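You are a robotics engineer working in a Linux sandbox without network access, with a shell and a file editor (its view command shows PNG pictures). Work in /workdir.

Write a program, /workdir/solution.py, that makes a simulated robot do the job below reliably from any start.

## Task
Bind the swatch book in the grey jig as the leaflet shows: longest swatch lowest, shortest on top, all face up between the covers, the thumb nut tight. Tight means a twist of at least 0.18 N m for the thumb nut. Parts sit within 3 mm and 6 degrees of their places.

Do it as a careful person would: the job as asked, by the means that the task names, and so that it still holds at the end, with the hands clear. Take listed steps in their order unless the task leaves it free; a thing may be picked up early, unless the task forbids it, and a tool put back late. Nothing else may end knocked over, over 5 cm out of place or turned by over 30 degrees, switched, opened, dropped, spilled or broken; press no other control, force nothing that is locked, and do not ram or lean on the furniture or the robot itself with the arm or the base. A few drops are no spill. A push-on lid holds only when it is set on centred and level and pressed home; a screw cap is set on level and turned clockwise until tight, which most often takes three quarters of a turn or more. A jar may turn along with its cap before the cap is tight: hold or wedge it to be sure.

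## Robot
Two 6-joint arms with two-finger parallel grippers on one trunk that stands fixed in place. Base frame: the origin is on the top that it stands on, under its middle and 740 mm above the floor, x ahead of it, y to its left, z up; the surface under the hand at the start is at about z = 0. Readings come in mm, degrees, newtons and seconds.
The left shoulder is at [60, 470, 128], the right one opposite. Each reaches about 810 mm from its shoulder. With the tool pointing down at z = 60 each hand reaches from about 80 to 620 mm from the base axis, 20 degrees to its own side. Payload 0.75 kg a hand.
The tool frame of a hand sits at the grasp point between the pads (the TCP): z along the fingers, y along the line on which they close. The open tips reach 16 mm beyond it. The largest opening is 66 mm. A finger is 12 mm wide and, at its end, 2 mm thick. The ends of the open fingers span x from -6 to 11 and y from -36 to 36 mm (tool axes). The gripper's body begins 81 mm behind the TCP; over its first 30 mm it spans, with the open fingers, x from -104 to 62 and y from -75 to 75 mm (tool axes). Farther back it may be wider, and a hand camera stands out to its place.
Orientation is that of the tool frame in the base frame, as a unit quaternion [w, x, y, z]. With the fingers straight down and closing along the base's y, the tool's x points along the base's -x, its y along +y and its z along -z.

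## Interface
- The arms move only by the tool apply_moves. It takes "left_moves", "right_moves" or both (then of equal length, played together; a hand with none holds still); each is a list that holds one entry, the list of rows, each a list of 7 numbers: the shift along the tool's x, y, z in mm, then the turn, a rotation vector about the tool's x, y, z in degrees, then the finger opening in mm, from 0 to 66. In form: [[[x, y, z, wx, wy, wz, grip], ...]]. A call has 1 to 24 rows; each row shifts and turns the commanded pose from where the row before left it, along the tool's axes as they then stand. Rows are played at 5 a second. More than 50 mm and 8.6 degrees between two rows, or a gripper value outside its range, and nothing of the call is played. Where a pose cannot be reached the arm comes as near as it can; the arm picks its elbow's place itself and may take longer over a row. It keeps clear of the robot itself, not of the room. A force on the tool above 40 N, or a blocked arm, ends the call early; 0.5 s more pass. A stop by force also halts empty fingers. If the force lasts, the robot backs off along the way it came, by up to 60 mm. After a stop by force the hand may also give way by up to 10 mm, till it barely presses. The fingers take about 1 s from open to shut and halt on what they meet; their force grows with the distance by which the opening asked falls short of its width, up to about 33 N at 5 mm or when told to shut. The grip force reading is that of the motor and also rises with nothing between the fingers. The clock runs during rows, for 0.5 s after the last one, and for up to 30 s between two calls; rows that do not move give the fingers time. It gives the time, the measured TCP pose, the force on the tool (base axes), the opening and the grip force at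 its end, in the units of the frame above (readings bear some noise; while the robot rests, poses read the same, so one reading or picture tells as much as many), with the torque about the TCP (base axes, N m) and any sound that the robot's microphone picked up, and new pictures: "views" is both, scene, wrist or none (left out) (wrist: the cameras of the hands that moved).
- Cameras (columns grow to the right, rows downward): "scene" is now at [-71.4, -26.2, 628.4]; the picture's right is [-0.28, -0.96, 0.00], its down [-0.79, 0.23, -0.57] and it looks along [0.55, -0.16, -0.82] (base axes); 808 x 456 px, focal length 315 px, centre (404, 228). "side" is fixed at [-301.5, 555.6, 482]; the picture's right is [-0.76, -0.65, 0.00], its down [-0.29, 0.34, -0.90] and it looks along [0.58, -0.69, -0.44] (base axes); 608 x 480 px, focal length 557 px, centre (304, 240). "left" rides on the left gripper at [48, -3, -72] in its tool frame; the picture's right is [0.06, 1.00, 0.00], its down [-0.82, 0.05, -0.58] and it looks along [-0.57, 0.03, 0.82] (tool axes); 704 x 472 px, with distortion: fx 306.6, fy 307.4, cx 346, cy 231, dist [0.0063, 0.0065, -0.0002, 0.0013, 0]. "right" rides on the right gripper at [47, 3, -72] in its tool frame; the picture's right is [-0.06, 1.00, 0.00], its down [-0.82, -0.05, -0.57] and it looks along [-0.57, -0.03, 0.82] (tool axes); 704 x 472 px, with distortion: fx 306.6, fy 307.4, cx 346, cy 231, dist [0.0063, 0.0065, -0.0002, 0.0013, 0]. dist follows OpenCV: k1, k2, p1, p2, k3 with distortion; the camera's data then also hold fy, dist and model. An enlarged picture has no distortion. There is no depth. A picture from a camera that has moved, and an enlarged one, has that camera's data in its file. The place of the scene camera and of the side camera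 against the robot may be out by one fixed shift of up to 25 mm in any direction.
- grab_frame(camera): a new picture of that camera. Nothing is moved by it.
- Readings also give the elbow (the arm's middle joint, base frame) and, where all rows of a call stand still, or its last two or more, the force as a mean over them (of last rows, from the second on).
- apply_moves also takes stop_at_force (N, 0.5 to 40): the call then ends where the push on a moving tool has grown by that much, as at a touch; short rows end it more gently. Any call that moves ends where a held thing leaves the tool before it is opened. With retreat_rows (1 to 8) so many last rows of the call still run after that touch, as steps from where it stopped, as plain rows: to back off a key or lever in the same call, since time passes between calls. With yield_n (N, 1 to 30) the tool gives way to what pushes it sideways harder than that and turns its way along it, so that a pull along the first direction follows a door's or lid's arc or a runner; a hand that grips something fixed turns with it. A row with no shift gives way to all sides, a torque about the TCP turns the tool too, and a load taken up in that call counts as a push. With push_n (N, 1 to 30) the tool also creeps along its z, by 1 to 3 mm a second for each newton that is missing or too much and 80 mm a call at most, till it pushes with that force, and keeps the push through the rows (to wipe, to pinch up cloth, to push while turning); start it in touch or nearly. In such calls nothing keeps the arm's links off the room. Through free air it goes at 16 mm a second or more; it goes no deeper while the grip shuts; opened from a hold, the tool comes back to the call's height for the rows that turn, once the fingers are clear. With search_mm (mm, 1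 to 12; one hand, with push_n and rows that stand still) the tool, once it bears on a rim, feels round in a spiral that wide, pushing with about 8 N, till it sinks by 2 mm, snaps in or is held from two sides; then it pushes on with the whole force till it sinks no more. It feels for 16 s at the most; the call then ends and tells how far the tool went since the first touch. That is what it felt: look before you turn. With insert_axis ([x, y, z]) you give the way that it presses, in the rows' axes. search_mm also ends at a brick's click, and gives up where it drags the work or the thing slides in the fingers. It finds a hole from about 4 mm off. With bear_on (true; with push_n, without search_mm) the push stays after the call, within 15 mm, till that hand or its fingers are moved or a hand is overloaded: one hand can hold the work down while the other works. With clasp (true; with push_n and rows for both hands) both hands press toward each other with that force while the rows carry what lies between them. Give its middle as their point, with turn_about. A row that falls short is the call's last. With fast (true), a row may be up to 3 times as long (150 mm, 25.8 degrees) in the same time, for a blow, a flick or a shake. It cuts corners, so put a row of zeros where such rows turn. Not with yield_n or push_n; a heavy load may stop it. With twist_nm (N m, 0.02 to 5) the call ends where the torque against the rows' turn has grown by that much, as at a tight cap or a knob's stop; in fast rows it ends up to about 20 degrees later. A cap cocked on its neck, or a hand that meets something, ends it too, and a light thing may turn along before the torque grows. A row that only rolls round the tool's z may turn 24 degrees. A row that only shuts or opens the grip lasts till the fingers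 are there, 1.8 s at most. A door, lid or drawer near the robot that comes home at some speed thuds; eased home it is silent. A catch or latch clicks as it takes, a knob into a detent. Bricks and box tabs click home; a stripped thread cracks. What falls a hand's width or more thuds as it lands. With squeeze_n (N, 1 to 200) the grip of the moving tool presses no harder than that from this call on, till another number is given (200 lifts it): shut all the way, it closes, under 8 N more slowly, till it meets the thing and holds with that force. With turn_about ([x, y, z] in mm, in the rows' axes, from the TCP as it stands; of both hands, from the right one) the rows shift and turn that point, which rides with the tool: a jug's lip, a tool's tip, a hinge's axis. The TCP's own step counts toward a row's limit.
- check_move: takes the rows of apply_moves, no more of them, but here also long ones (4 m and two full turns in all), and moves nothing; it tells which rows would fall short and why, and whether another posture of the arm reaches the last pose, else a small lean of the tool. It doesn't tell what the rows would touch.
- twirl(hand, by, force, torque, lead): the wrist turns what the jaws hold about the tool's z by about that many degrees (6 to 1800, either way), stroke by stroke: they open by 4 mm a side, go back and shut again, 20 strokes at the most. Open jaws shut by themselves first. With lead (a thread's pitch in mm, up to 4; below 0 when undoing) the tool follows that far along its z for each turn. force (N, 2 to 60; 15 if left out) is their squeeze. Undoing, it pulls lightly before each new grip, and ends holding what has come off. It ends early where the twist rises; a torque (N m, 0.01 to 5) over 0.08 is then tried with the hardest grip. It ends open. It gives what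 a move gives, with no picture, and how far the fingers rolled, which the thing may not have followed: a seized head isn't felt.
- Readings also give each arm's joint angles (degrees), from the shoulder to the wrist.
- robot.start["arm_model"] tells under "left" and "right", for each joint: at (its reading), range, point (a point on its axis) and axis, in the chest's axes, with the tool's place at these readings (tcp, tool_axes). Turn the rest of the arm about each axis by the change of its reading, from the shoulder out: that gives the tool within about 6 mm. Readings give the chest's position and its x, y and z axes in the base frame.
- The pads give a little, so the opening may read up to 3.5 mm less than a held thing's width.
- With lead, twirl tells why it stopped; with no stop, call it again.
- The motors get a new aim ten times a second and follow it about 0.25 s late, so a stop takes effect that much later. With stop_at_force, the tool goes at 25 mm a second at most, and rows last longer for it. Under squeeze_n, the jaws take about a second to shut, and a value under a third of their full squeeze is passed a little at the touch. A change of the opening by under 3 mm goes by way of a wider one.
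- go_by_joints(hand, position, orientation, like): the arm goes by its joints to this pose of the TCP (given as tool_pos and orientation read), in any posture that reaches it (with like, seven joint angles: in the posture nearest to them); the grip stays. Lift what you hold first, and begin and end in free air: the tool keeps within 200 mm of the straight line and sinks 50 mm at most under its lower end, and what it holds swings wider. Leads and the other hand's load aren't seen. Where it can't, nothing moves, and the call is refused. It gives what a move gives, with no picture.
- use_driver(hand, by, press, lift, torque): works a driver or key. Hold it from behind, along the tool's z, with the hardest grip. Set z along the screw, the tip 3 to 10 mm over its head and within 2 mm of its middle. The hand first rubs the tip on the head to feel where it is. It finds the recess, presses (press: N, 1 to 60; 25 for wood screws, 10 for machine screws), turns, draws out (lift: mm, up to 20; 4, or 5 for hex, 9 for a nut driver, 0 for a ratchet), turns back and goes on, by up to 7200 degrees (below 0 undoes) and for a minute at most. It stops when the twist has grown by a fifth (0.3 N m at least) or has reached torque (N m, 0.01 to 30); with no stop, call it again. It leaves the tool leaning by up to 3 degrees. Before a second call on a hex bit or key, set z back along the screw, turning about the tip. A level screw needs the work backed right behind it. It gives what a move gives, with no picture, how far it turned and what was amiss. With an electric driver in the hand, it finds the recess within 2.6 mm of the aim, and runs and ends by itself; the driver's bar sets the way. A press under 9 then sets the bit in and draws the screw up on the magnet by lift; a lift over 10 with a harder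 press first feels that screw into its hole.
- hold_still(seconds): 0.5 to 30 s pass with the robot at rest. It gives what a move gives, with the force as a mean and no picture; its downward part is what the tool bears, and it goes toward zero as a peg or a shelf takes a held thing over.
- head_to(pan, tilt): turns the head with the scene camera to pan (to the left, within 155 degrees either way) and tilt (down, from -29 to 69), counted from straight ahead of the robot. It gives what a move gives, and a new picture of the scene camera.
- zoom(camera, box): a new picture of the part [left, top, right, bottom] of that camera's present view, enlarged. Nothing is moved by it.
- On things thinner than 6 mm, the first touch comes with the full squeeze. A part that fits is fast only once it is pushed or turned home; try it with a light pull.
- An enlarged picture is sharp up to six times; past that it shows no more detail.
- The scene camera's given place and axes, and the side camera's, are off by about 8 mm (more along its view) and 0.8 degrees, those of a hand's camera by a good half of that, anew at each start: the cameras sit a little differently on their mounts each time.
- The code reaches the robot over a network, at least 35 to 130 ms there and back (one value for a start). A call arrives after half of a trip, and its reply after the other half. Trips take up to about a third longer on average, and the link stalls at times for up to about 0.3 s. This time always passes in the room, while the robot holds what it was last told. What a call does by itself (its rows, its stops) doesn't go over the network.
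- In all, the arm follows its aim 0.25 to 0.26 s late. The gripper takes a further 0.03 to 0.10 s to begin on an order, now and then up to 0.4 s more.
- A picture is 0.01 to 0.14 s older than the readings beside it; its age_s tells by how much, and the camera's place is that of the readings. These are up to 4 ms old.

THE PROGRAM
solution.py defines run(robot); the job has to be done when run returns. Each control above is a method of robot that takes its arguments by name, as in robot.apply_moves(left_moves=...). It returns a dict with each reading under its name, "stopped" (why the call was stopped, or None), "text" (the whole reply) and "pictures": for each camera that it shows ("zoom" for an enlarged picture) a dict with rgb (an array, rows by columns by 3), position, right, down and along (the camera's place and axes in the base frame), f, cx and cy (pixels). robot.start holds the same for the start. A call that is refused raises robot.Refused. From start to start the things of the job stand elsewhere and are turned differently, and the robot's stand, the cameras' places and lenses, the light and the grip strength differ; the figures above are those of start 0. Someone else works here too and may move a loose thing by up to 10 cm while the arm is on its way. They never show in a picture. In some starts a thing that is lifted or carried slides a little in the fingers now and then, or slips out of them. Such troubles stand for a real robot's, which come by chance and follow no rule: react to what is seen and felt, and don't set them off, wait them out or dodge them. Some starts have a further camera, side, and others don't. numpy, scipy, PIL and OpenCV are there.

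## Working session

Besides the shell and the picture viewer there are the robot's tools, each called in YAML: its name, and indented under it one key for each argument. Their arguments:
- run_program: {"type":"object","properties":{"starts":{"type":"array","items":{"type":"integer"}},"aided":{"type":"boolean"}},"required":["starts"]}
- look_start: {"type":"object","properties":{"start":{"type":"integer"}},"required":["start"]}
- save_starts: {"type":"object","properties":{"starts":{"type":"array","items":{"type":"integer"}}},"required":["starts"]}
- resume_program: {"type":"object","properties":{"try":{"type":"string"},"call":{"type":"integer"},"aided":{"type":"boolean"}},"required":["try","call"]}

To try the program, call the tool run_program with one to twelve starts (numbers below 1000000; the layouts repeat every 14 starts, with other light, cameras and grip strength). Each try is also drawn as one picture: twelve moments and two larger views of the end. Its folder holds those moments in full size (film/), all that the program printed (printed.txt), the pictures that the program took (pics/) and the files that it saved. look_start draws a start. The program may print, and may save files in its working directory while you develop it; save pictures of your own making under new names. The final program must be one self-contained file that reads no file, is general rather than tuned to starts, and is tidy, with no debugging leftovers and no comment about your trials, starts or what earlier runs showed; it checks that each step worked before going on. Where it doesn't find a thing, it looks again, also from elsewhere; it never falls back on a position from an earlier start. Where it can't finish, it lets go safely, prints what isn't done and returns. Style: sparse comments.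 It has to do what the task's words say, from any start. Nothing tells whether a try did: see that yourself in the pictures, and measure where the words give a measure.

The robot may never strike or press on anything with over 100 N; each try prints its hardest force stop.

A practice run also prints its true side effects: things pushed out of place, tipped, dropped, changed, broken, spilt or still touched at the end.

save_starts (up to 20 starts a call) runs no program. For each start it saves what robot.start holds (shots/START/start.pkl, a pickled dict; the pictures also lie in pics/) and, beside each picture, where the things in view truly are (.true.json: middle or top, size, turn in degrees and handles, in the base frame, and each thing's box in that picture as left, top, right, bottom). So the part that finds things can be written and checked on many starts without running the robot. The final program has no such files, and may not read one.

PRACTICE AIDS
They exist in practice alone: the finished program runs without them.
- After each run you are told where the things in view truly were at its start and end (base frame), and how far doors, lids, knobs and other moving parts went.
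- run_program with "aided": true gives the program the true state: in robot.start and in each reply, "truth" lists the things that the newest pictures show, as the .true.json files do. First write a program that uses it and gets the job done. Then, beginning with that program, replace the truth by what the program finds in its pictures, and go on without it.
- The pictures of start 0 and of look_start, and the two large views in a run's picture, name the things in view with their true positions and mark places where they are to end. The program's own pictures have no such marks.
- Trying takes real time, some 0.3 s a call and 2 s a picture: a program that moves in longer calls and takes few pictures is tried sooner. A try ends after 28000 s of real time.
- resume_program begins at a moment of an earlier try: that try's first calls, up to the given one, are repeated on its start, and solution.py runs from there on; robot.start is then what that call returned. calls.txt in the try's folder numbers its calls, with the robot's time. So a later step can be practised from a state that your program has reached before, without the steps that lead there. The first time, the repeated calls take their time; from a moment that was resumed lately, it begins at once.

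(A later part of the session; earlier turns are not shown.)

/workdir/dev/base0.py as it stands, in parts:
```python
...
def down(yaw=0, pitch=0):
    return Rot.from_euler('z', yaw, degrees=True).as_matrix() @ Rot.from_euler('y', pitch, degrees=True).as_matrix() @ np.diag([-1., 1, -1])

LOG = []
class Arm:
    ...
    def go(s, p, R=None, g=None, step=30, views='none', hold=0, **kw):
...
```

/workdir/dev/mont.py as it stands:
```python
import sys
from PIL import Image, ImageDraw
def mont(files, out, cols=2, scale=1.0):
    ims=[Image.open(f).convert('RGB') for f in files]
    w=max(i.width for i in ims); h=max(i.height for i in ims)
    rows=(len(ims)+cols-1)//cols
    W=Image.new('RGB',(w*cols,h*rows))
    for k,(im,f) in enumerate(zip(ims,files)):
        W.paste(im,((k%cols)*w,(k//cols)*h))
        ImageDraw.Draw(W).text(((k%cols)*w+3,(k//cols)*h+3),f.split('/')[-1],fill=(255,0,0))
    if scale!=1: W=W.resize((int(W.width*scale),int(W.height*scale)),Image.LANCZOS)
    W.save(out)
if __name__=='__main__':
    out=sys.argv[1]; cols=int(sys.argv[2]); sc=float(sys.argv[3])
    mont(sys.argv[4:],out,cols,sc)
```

```bash
cd /workdir; grep '^left t' runs/003_start3/printed.txt | cut -c1-140 | head -48; grep '^right t' runs/003_start5/printed.txt | cut -c1-140 | head -48
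```

```text
left t 2.2 cmd [300. 330. 260.] err [ 1.1 -1.5 -0.1] rot [-0.34 -0.11  0.23] F [3.0, -2.7, 3.0] w 65.8 None
left t 7.0 cmd [300.   0. 140.] err [-1.1  2.2  1.4] rot [ 0.34 -0.11 -0.23] F [-3.4, 6.7, -2.0] w 65.8 None
left t 7.8 cmd [300.   0. 140.] err [-0.7  1.1  1.3] rot [ 0.23 -0.23 -0.23] F [-3.6, 6.8, -2.0] w 65.8 None
left t 8.6 cmd [297.18  -1.45 139.01] err [1.02 1.55 1.89] rot [ 0.23 -0.57  0.01] F [-3.6, 6.7, -0.9] w 65.8 None
left t 9.4 cmd [294.34  -2.88 138.02] err [2.26 1.68 1.58] rot [ 0.35 -0.21  0.01] F [-3.6, 7.4, -1.9] w 65.8 None
left t 10.2 cmd [291.5   -4.29 137.03] err [3.   1.69 2.77] rot [ 0.12 -0.55  0.02] F [-1.9, 5.3, -0.9] w 65.8 None
left t 11.0 cmd [288.65  -5.68 136.05] err [2.35 2.18 1.15] rot [ 0.46 -0.31  0.03] F [-3.6, 7.6, -2.7] w 65.8 None
left t 11.8 cmd [285.79  -7.05 135.07] err [3.01 2.15 2.23] rot [ 0.22 -0.52 -0.07] F [-2.5, 5.4, -1.7] w 65.8 None
left t 12.6 cmd [282.92  -8.4  134.1 ] err [2.58 1.4  0.9 ] rot [ 0.32 -0.28 -0.06] F [-4.3, 8.6, -2.6] w 65.8 None
left t 13.4 cmd [280.04  -9.73 133.13] err [2.36 0.33 2.77] rot [ 0.08 -0.72 -0.05] F [-1.4, 3.8, -0.1] w 65.8 None
left t 14.2 cmd [277.15 -11.04 132.16] err [2.55 0.84 2.04] rot [ 0.06 -0.71 -0.03] F [-3.2, 6.5, -1.2] w 65.8 None
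left t 14.9 cmd [280.04  -9.73 133.13] err [-0.24 -1.27  1.17] rot [ 0.08 -0.38 -0.05] F [0.3, 0.9, 1.1] w 65.8 None
left t 15.7 cmd [282.92  -8.4  134.1 ] err [-1.22 -1.9  -0.  ] rot [ 0.21 -0.4  -0.06] F [-0.7, -1.5, 0.5] w 65.8 None
left t 16.5 cmd [285.79  -7.05 135.07] err [-1.59 -2.75 -3.27] rot [ 0.45 -0.29 -0.08] F [2.2, -6.7, 2.0] w 65.8 None
left t 17.3 cmd [288.65  -5.68 136.05] err [-1.65 -2.52 -4.15] rot [ 0.57  0.15 -0.09] F [1.5, -4.0, 0.6] w 65.8 None
left t 18.1 cmd [291.5   -4.29 137.03] err [-1.7  -2.81 -9.13] rot [ 0.8   0.14 -0.1 ] F [4.1, -9.3, 1.2] w 65.8 None
left t 18.9 cmd [294.34  -2.88 138.02] err [-0.84 -2.12 -9.92] rot [ 0.92  0.48 -0.1 ] F [3.2, -8.2, 0.1] w 65.8 None
left t 19.7 cmd [297.18  -1.45 139.01] err [ -1.78  -2.15 -10.71] rot [1.15 0.58 0.  ] F [3.0, -5.0, -0.4] w 65.8 None
left t 20.5 cmd [300.   0. 140.] err [-1.3 -1.9 -8.7] rot [0.8  0.46 0.  ] F [4.3, -8.8, 1.4] w 65.8 None
left t 21.3 cmd [302.81   1.47 141.  ] err [-1.81 -2.27 -9.9 ] rot [ 1.02  0.45 -0.12] F [2.3, -4.5, -0.7] w 65.8 None
left t 22.3 cmd [305.62   2.96 142.  ] err [-1.42 -2.46 -9.6 ] rot [ 1.13  0.33 -0.12] F [4.3, -9.0, 1.2] w 65.8 None
left t 23.1 cmd [308.41   4.47 143.  ] err [-1.41 -2.37 -8.7 ] rot [ 1.    0.33 -0.12] F [4.7, -9.1, 0.6] w 65.8 None
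left t 24.1 cmd [311.19   6.   144.01] err [-1.29 -1.9  -9.01] rot [ 1.1   0.44 -0.12] F [4.5, -8.9, 1.3] w 65.8 None
left t 24.8 cmd [313.96   7.54 145.02] err [-1.76 -2.14 -9.12] rot [ 1.2   0.43 -0.12] F [3.0, -6.5, -0.5] w 65.8 None
left t 25.6 cmd [316.72   9.11 146.03] err [-1.02 -2.31 -9.03] rot [ 0.72  0.43 -0.01] F [5.2, -9.6, 1.4] w 65.8 None
left t 26.4 cmd [319.47  10.7  147.05] err [-1.07 -2.6  -8.75] rot [ 0.81  0.43 -0.01] F [4.6, -9.2, 1.3] w 65.8 None
left t 27.2 cmd [322.21  12.3  148.07] err [-1.21 -2.4  -9.17] rot [ 0.78  0.43 -0.  ] F [4.0, -9.6, 1.5] w 65.8 None
left t 28.0 cmd [319.47  10.7  147.05] err [ 1.53 -0.4  -8.35] rot [ 0.69 -0.03 -0.01] F [3.3, -6.3, 0.9] w 65.8 None
left t 28.8 cmd [316.72   9.11 146.03] err [ 2.28  1.39 -7.33] rot [ 0.72  0.2  -0.01] F [0.0, -1.8, -1.1] w 65.8 None
left t 29.6 cmd [313.96   7.54 145.02] err [ 1.24  1.66 -1.42] rot [ 0.62  0.09 -0.01] F [-3.6, 5.8, -2.1] w 65.8 None
left t 30.4 cmd [311.19   6.   144.01] err [1.41 1.5  0.29] rot [ 0.53 -0.25 -0.01] F [-3.1, 5.2, -1.7] w 65.8 None
left t 31.2 cmd [308.41   4.47 143.  ] err [2.29 1.53 1.1 ] rot [ 0.2  -0.48 -0.01] F [-1.4, 2.9, -0.3] w 65.8 None
left t 32.2 cmd [305.62   2.96 142.  ] err [1.78 1.34 1.9 ] rot [ 0.21 -0.24 -0.01] F [-0.5, 2.8, -0.2] w 65.8 None
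left t 33.1 cmd [302.81   1.47 141.  ] err [1.19 0.73 2.8 ] rot [-0.12 -0.47 -0.12] F [-1.8, 3.7, -1.5] w 65.8 None
left t 33.9 cmd [300.   0. 140.] err [1.8 1.3 3.6] rot [-0.11 -0.57  0.  ] F [-0.6, 2.3, 0.2] w 65.8 None
left t 34.6 cmd [297.18  -1.45 139.01] err [2.52 2.05 2.19] rot [ 0.   -0.45  0.01] F [-2.4, 6.4, -1.2] w 65.8 None
left t 35.4 cmd [294.34  -2.88 138.02] err [2.16 2.48 1.08] rot [ 0.23 -0.21  0.01] F [-3.8, 7.8, -2.1] w 65.8 None
left t 36.2 cmd [291.5   -4.29 137.03] err [2.6  2.49 2.07] rot [ 0.12 -0.55  0.02] F [-1.8, 5.4, -1.0] w 65.8 None
left t 37.0 cmd [288.65  -5.68 136.05] err [3.25 2.88 1.65] rot [ 0.34 -0.19  0.03] F [-4.4, 8.3, -1.9] w 65.8 None
left t 37.8 cmd [285.79  -7.05 135.07] err [3.01 1.75 1.83] rot [-0.01 -0.64  0.04] F [-2.0, 4.1, -0.7] w 65.8 None
left t 38.6 cmd [282.92  -8.4  134.1 ] err [2.98 2.1  1.2 ] rot [ 0.32 -0.4  -0.06] F [-3.5, 8.0, -2.2] w 65.8 None
left t 39.4 cmd [280.04  -9.73 133.13] err [2.66 1.73 1.37] rot [ 0.08 -0.27 -0.04] F [-3.3, 8.9, -1.7] w 65.8 None
left t 40.2 cmd [277.15 -11.04 132.16] err [1.85 0.84 1.34] rot [ 0.06 -0.59 -0.03] F [-1.9, 4.3, -0.2] w 65.8 None
left t 42.0 cmd [277.15 -11.04 132.16] err [1.85 0.64 1.24] rot [ 0.06 -0.59 -0.03] F [-1.6, 4.4, -0.5] w 65.8 None
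left t 43.8 cmd [277.15 -11.04 132.16] err [1.75 0.54 1.14] rot [ 0.06 -0.59 -0.03] F [-1.7, 4.3, -0.8] w 65.8 None
left t 45.6 cmd [277.15 -11.04 132.16] err [1.75 0.44 1.14] rot [ 0.06 -0.59 -0.03] F [-1.2, 4.0, 0.0] w 65.8 None
left t 47.4 cmd [277.15 -11.04 132.16] err [1.65 0.34 1.04] rot [ 0.06 -0.59 -0.03] F [-0.6, 3.7, -0.5] w 65.8 None
left t 48.3 cmd [322.21  12.3  148.07] err [ 1.09 -2.5  -7.67] rot [0.78 0.54 0.11] F [4.9, -9.7, 1.7] w 65.8 None
right t 3.9 cmd [ 300. -330.  260.] err [ 1.   1.6 -0.1] rot [ 0.11  0.46 -0.23] F [3.8, 3.3, 2.1] w 66.0 None
right t 80.6 cmd [300.   0. 140.] err [ 0.9 -3.3 -0.4] rot [-0.46  0.23  0.  ] F [-3.6, -7.4, -2.4] w 66.0 None
right t 81.4 cmd [300.   0. 140.] err [ 1.6 -2.5 -0.6] rot [-0.46 -0.   -0.11] F [-3.7, -7.9, -2.2] w 66.0 None
right t 82.2 cmd [297.18   1.45 139.01] err [ 2.62 -2.05  0.29] rot [-0.58 -0.22 -0.12] F [-1.8, -4.9, -0.8] w 66.0 None
right t 83.0 cmd [294.34   2.88 138.02] err [ 4.06 -2.98  0.28] rot [-0.58 -0.21 -0.24] F [-4.2, -8.3, -2.3] w 66.0 None
right t 83.9 cmd [291.5    4.29 137.03] err [ 3.2  -2.39  0.57] rot [-0.46 -0.43 -0.13] F [-2.7, -6.0, -0.7] w 66.0 None
right t 84.7 cmd [288.65   5.68 136.05] err [ 4.25 -2.48  1.35] rot [-0.12 -0.54 -0.26] F [-2.1, -4.1, 0.2] w 66.0 None
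right t 85.4 cmd [285.79   7.05 135.08] err [ 4.11 -2.65  0.32] rot [-0.34 -0.41 -0.39] F [-3.7, -6.7, -1.7] w 66.0 None
right t 86.2 cmd [282.92   8.4  134.1 ] err [ 4.18 -2.9  -0.1 ] rot [-0.56 -0.4  -0.28] F [-3.3, -9.4, -1.9] w 66.0 None
right t 86.9 cmd [280.04   9.74 133.13] err [ 4.26 -2.84  0.97] rot [-0.31 -0.5  -0.18] F [-1.6, -3.7, -0.2] w 66.0 None
right t 87.7 cmd [277.15  11.05 132.17] err [ 4.55 -3.15  0.03] rot [-0.53 -0.37 -0.19] F [-3.4, -7.2, -2.0] w 66.0 None
right t 88.4 cmd [280.04   9.74 133.13] err [ 1.46 -1.14 -0.13] rot [-0.66  0.07 -0.29] F [-4.1, -9.6, -2.5] w 66.0 None
right t 89.2 cmd [282.92   8.4  134.1 ] err [-0.02  0.9  -0.9 ] rot [-0.67 -0.05 -0.16] F [-2.2, -2.7, 0.2] w 66.0 None
right t 89.9 cmd [285.79   7.05 135.08] err [-1.49  1.85 -2.08] rot [-0.8  -0.07 -0.15] F [-0.5, 0.3, 0.2] w 66.0 None
right t 90.6 cmd [288.65   5.68 136.05] err [-1.85  3.32 -6.05] rot [-0.8  -0.08 -0.14] F [3.0, 7.8, 1.7] w 66.0 None
right t 91.4 cmd [291.5    4.29 137.03] err [-1.1   2.51 -7.73] rot [-0.92  0.26 -0.25] F [3.8, 8.5, 1.6] w 66.0 None
right t 92.2 cmd [294.34   2.88 138.02] err [-1.14  3.02 -9.32] rot [-0.92  0.47 -0.13] F [4.3, 9.5, 1.1] w 66.0 None
right t 93.0 cmd [297.18   1.45 139.01] err [ -1.58   2.75 -10.01] rot [-1.26  0.24 -0.12] F [4.7, 10.1, 1.5] w 66.0 None
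right t 93.7 cmd [300.   0. 140.] err [ -0.2   2.5 -10.7] rot [-1.15  0.57 -0.11] F [3.7, 7.5, 0.5] w 66.0 None
right t 94.5 cmd [302.81  -1.47 141.  ] err [ -1.41   2.77 -10.8 ] rot [-1.37  0.34  0.  ] F [2.5, 8.1, 0.0] w 66.0 None
right t 95.2 cmd [305.62  -2.96 142.  ] err [ -0.72   2.06 -10.8 ] rot [-1.24  0.45  0.01] F [4.3, 9.6, 0.5] w 66.0 None
right t 96.0 cmd [308.41  -4.47 143.  ] err [-1.31  3.17 -9.6 ] rot [-0.89  0.33  0.12] F [4.4, 9.1, 1.7] w 66.0 None
right t 96.7 cmd [311.19  -6.   144.01] err [ -1.29   3.1  -10.61] rot [-0.99  0.55  0.01] F [3.1, 6.2, 0.4] w 66.0 None
right t 97.4 cmd [313.96  -7.55 145.02] err [ -1.26   3.15 -10.32] rot [-1.2   0.43  0.12] F [4.4, 10.0, 1.6] w 66.0 None
right t 98.4 cmd [316.72  -9.11 146.03] err [ -0.52   2.61 -10.33] rot [-0.95  0.43  0.12] F [4.6, 9.4, 1.3] w 66.0 None
right t 99.1 cmd [319.47 -10.7  147.05] err [ -1.27   1.4  -10.65] rot [-1.27  0.77  0.11] F [1.5, 2.8, -1.6] w 66.0 None
right t 99.9 cmd [322.21 -12.31 148.07] err [ -1.31   2.71 -10.67] rot [-1.01  0.77  0.12] F [4.2, 8.1, 0.5] w 66.0 None
right t 100.6 cmd [319.47 -10.7  147.05] err [ 1.73  1.2  -9.55] rot [-0.81  0.31  0.12] F [4.0, 7.8, 2.4] w 66.0 None
right t 101.4 cmd [316.72  -9.11 146.03] err [ 3.18 -2.09 -8.23] rot [-1.18  0.32  0.12] F [0.8, 0.9, -1.1] w 66.0 None
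right t 102.1 cmd [313.96  -7.55 145.02] err [ 3.84 -2.95 -7.32] rot [-1.2  -0.03  0.12] F [0.2, -0.2, -1.1] w 66.0 None
right t 102.9 cmd [311.19  -6.   144.01] err [ 3.51 -2.9  -6.01] rot [-0.99 -0.02  0.01] F [-0.6, -3.7, -1.6] w 66.0 None
right t 103.6 cmd [308.41  -4.47 143.  ] err [ 3.39 -2.43 -4.8 ] rot [-0.66 -0.13 -0.1 ] F [-0.9, -2.3, -0.5] w 66.0 None
right t 104.3 cmd [305.62  -2.96 142.  ] err [ 4.48 -2.64 -0.9 ] rot [-0.55 -0.13 -0.22] F [-4.5, -8.6, -2.2] w 66.0 None
right t 105.1 cmd [302.81  -1.47 141.  ] err [ 3.39 -2.03  0.1 ] rot [-0.45 -0.47 -0.11] F [-1.8, -3.7, -1.1] w 66.0 None
right t 105.9 cmd [300.   0. 140.] err [ 3.9 -2.5 -0.3] rot [-0.57 -0.23 -0.23] F [-3.9, -8.2, -3.1] w 66.0 None
right t 106.6 cmd [297.18   1.45 139.01] err [ 3.62 -2.35  0.89] rot [-0.35 -0.11 -0.24] F [-1.0, -2.1, -0.5] w 66.0 None
right t 107.4 cmd [294.34   2.88 138.02] err [ 4.26 -2.48  1.78] rot [-0.12 -0.44 -0.24] F [-3.1, -4.7, -0.1] w 66.0 None
right t 108.1 cmd [291.5    4.29 137.03] err [ 4.4  -2.99 -0.23] rot [-0.35 -0.43 -0.25] F [-2.9, -4.8, -0.7] w 66.0 None
right t 108.9 cmd [288.65   5.68 136.05] err [ 4.45 -2.38 -0.15] rot [-0.69 -0.31 -0.37] F [-4.2, -8.7, -2.3] w 66.0 None
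right t 109.6 cmd [285.79   7.05 135.08] err [ 4.71 -2.05  0.52] rot [-0.34 -0.41 -0.39] F [-1.5, -4.4, 0.1] w 66.0 None
right t 110.4 cmd [282.92   8.4  134.1 ] err [ 3.78 -2.4  -0.7 ] rot [-0.44 -0.17  0.06] F [-4.6, -9.1, -1.9] w 66.0 None
right t 111.2 cmd [280.04   9.74 133.13] err [ 3.66 -2.04  0.07] rot [-0.31 -0.49  0.16] F [-2.5, -6.6, -1.2] w 66.0 None
right t 112.0 cmd [277.15  11.05 132.17] err [ 3.75 -2.65  0.13] rot [-0.52 -0.48  0.04] F [-2.9, -6.4, -2.4] w 66.0 None
right t 113.7 cmd [277.15  11.05 132.17] err [ 3.65 -2.35  0.13] rot [-0.52 -0.59  0.04] F [-3.8, -7.1, -1.4] w 66.0 None
right t 115.5 cmd [277.15  11.05 132.17] err [ 3.55 -2.15  0.23] rot [-0.52 -0.59  0.04] F [-2.9, -8.4, -1.3] w 66.0 None
right t 117.2 cmd [277.15  11.05 132.17] err [ 3.55 -1.95  0.43] rot [-0.52 -0.59  0.04] F [-2.8, -7.6, -1.5] w 66.0 None
right t 119.0 cmd [277.15  11.05 132.17] err [ 3.45 -1.75  0.43] rot [-0.41 -0.59  0.04] F [-3.3, -6.5, -2.1] w 66.0 None
right t 119.9 cmd [322.21 -12.31 148.07] err [ 1.19  2.21 -9.87] rot [-0.99  0.43 -0.57] F [4.2, 9.8, 1.6] w 66.0 None
```

```bash
cd /workdir; cat dev/base0.py dev/kin0.py > solution.py; cat >> solution.py <<'EOF'

def run(robot):
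    L, R = Arm(robot, 'left'), Arm(robot, 'right')
    L.go([300, 330, 260], down())
    R.go([300, -330, 260], down())
    def zoom(cam, pic, P, w):
        d = np.array(P) - pic['position']
        z = d @ pic['along']; u = pic['cx'] + pic['f'] * (d @ pic['right']) / z; v = pic['cy'] + pic['f'] * (d @ pic['down']) / z
        H, W = pic['rgb'].shape[:2]
        h = w * H / W
        u = np.clip(u, w / 2, W - w / 2); v = np.clip(v, h / 2, H - h / 2)
        r = robot.zoom(camera=cam, box=[float(u - w / 2), float(v - h / 2), float(u + w / 2), float(v + h / 2)]); LOG.append(r)
    r = robot.head_to(pan=0, tilt=55); LOG.append(r)
    zoom('scene', r['pictures']['scene'], [390, 0, 30], 134)
    zoom('scene', r['pictures']['scene'], [240, 0, 10], 134)
    zoom('scene', r['pictures']['scene'], [320, 0, 10], 260)
    r = robot.grab_frame(camera='side'); LOG.append(r)
    zoom('side', r['pictures']['side'], [390, 0, 30], 101)
    zoom('side', r['pictures']['side'], [320, 0, 30], 200)
    for p, yaw, pitch in [([300, 0, 170], 0, 0), ([310, 0, 170], 0, 15), ([330, 0, 130], 0, 10), ([310, 120, 120], -90, 0), ([380, 110, 90], -90, 0), ([240, 110, 90], -90, 0), ([330, 80, 130], -45, 0)]:
        r = L.go(p, down(yaw, pitch), g=66, views='wrist', hold=2)
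        zoom('left', r['pictures']['left'], [390, 0, 30] if p[0] > 250 else [230, 0, 20], 240)
    L.go([300, 200, 260], down())
    for g in (66, 60, 54, 48, 40, 26, 12, 0):
        r = L.go(L.p, g=g, hold=6, views='wrist')
        r = robot.zoom(camera='left', box=[200, 100, 500, 300]); LOG.append(r)
    L.go([300, 330, 260], down(), g=66)
    pickle.dump(LOG, open('log.pkl', 'wb'))
EOF
```

```text
(no output)
```

run_program:
  starts: [3]
  aided: true

```text
start 3: the program ran to its end; ended at 44 s after 41 calls; force stops 0; side effects: none; picture: runs/004_start3/film.png
truly, at the start (base frame, mm): back cover middle [453.0, 165.0, 43.0], turned 0.0 degrees; grey swatch middle [289.0, -230.0, 18.0], turned -96.0 degrees; blue swatch middle [255.0, 295.0, 18.0], turned -75.0 degrees; green swatch middle [305.0, 132.0, 18.0], turned -75.0 degrees; yellow swatch middle [288.0, -401.0, 18.0], turned -96.0 degrees; orange swatch middle [251.0, 382.0, 18.0], turned -75.0 degrees; pink swatch middle [328.0, -149.0, 18.0], turned -96.0 degrees; purple swatch middle [316.0, -318.0, 18.0], turned -96.0 degrees; white swatch middle [312.0, 222.0, 18.0], turned -75.0 degrees; front cover middle [444.0, -172.0, 19.0], turned -163.0 degrees; thumb nut middle [484.0, -252.0, 8.0], turned 87.0 degrees; card rest middle [285.0, -272.0, 8.0], turned -96.0 degrees; card rest middle [453.0, 165.0, 8.0], turned 0.0 degrees; card rest middle [444.0, -172.0, 8.0], turned -163.0 degrees; card rest middle [266.0, 254.0, 8.0], turned -75.0 degrees; leaflet middle [629.0, 49.0, 133.0], turned -84.0 degrees
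truly, at the end (base frame, mm): back cover middle [453.0, 165.0, 43.0], turned 0.0 degrees; grey swatch middle [289.0, -230.0, 18.0], turned -96.0 degrees; blue swatch middle [255.0, 295.0, 18.0], turned -75.0 degrees; green swatch middle [305.0, 132.0, 18.0], turned -75.0 degrees; yellow swatch middle [288.0, -401.0, 18.0], turned -96.0 degrees; orange swatch middle [251.0, 382.0, 18.0], turned -75.0 degrees; pink swatch middle [328.0, -149.0, 18.0], turned -96.0 degrees; purple swatch middle [316.0, -318.0, 18.0], turned -96.0 degrees; white swatch middle [312.0, 222.0, 18.0], turned -75.0 degrees; front cover middle [444.0, -172.0, 19.0], turned -163.0 degrees; thumb nut middle [484.0, -252.0, 8.0], turned 87.0 degrees; card rest middle [285.0, -272.0, 8.0], turned -96.0 degrees; card rest middle [266.0, 254.0, 8.0], turned -75.0 degrees; rolled sock middle [322.0, 535.0, 22.0], turned -23.0 degrees; rolled sock middle [250.0, 535.0, 22.0], turned -90.0 degrees; rolled sock middle [394.0, 535.0, 22.0], turned 44.0 degrees
left t 2.2 cmd [300. 330. 260.] err [ 1.1 -1.5 -0.1] rot [-0.34 -0.11  0.23] F [3.0, -2.7, 3.0] w 65.8 None
right t 4.0 cmd [ 300. -330.  260.] err [0.8 2.7 0.9] rot [ 0.34 -0.11 -0.11] F [2.7, 1.2, 1.7] w 66.2 None
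left t 9.1 cmd [300.   0. 170.] err [-0.6  1.4  1.6] rot [ 0.34 -0.23 -0.23] F [-3.8, 7.1, -2.0] w 65.8 None
left t 10.8 cmd [310.   0. 170.] err [-1.   0.5  0.9] rot [ 0.08 -0.41 -0.24] F [-3.4, 4.7, -0.7] w 65.8 None
left t 12.3 cmd [330.   0. 130.] err [ -1.   -4.3 -10.5] rot [ 1.02  0.55 -0.2 ] F [7.0, -9.8, 1.6] w 65.8 None
left t 16.0 cmd [310. 120. 120.] err [-0.9 -3.5 -3.2] rot [0.16 0.49 0.08] F [3.9, -4.8, -0.5] w 65.8 None
left t 17.7 cmd [380. 110.  90.] err [-3.7  0.1  0.6] rot [-0.16  0.32  0.16] F [-5.4, 4.0, -0.6] w 65.8 None
left t 19.8 cmd [240. 110.  90.] err [ 1.4 -1.9 -4.9] rot [ 0.32  0.   -0.  ] F [3.3, -5.0, -0.5] w 65.8 None
left t 22.3 cmd [330.  80. 130.] err [-1.6  0.8  1.4] rot [ 0.26  0.02 -0.54] F [-4.5, 5.0, -1.5] w 65.8 None
left t 24.4 cmd [300. 200. 260.] err [-0.3 -3.3 -2.5] rot [ 0.    0.   -0.69] F [3.6, -3.6, 1.7] w 65.8 None
left t 26.4 cmd [300. 200. 260.] err [-0.5 -2.9 -2.6] rot [ 0.    0.   -0.57] F [2.5, -3.2, 1.9] w 65.8 None
left t 28.7 cmd [300. 200. 260.] err [-0.6 -2.5 -2.8] rot [ 0.11  0.   -0.57] F [2.8, -4.1, 1.7] w 59.8 None
left t 30.8 cmd [300. 200. 260.] err [-0.6 -2.3 -2.8] rot [ 0.11  0.   -0.57] F [1.3, -2.9, 0.5] w 54.2 None
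left t 32.9 cmd [300. 200. 260.] err [-0.7 -2.  -2.8] rot [ 0.11  0.   -0.46] F [3.0, -2.2, 1.5] w 47.8 None
left t 35.2 cmd [300. 200. 260.] err [-0.7 -1.8 -2.5] rot [ 0.11  0.   -0.46] F [1.1, -2.2, 0.2] w 39.8 None
left t 37.5 cmd [300. 200. 260.] err [-0.8 -1.7 -2.4] rot [ 0.11  0.   -0.46] F [2.1, -2.0, -0.4] w 25.8 None
left t 40.0 cmd [300. 200. 260.] err [-0.8 -1.5 -2.3] rot [ 0.11  0.   -0.34] F [1.5, -1.4, 0.9] w 12.1 None
left t 42.3 cmd [300. 200. 260.] err [-0.9 -1.3 -2.2] rot [ 0.11  0.   -0.23] F [2.4, -2.7, 0.5] w 0.1 None
left t 44.0 cmd [300. 330. 260.] err [-0.3 -2.6 -0.4] rot [-0.46 -0.23  0.23] F [3.8, -1.5, 2.2] w 65.9 None
```

```bash
cd /workdir; P=runs/004_start3/pics; ls $P/*.png | tr '\n' ' '; python3 dev/mont.py pics/a.png 2 1 $P/004_zoom.png $P/005_zoom.png $P/006_zoom.png $P/008_zoom.png $P/009_zoom.png $P/011_zoom.png
```

```text
runs/004_start3/pics/000_left.png runs/004_start3/pics/000_right.png runs/004_start3/pics/000_scene.png runs/004_start3/pics/000_side.png runs/004_start3/pics/003_scene.png runs/004_start3/pics/004_zoom.png runs/004_start3/pics/005_zoom.png runs/004_start3/pics/006_zoom.png runs/004_start3/pics/007_side.png runs/004_start3/pics/008_zoom.png runs/004_start3/pics/009_zoom.png runs/004_start3/pics/010_left.png runs/004_start3/pics/011_zoom.png runs/004_start3/pics/012_left.png runs/004_start3/pics/014_zoom.png runs/004_start3/pics/015_left.png runs/004_start3/pics/016_zoom.png runs/004_start3/pics/017_left.png runs/004_start3/pics/019_zoom.png runs/004_start3/pics/020_left.png runs/004_start3/pics/021_zoom.png runs/004_start3/pics/022_left.png runs/004_start3/pics/023_zoom.png runs/004_start3/pics/024_left.png runs/004_start3/pics/026_zoom.png runs/004_start3/pics/028_left.png runs/004_start3/pics/029_zoom.png runs/004_start3/pics/030_left.png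 runs/004_start3/pics/032_zoom.png runs/004_start3/pics/033_left.png runs/004_start3/pics/034_zoom.png runs/004_start3/pics/035_left.png runs/004_start3/pics/036_zoom.png runs/004_start3/pics/037_left.png runs/004_start3/pics/039_zoom.png runs/004_start3/pics/040_left.png runs/004_start3/pics/041_zoom.png runs/004_start3/pics/042_left.png runs/004_start3/pics/043_zoom.png runs/004_start3/pics/044_left.png runs/004_start3/pics/046_zoom.png 
```

View /workdir/pics/a.png

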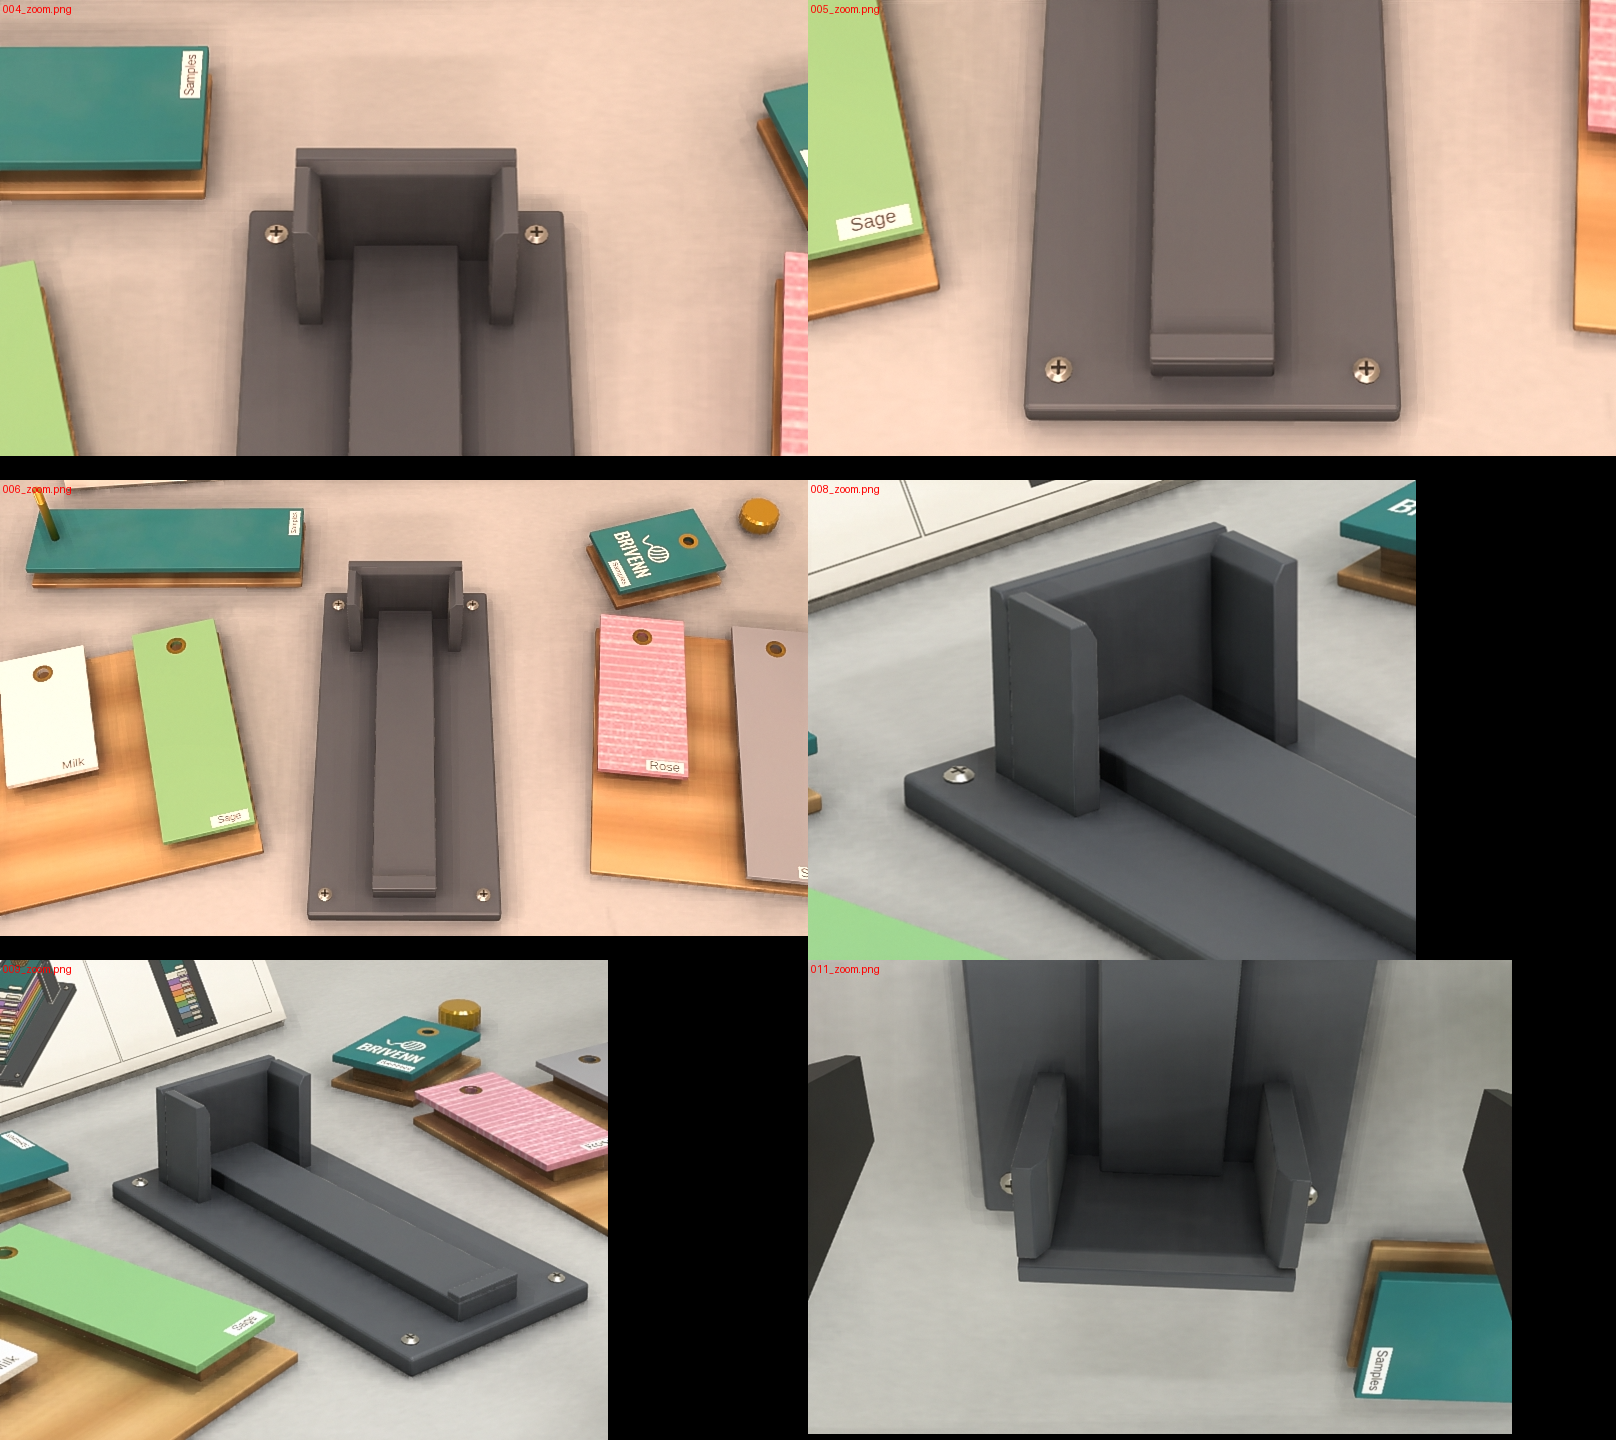

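```bash
cd /workdir; P=runs/004_start3/pics; python3 dev/mont.py pics/a.png 2 1 $P/012_left.png $P/017_left.png $P/020_left.png $P/021_zoom.png $P/022_left.png $P/023_zoom.png;  python3 dev/mont.py pics/b.png 2 1 $P/028_left.png $P/029_zoom.png $P/033_left.png $P/034_zoom.png $P/040_left.png $P/041_zoom.png
```

```text
(no output)
```

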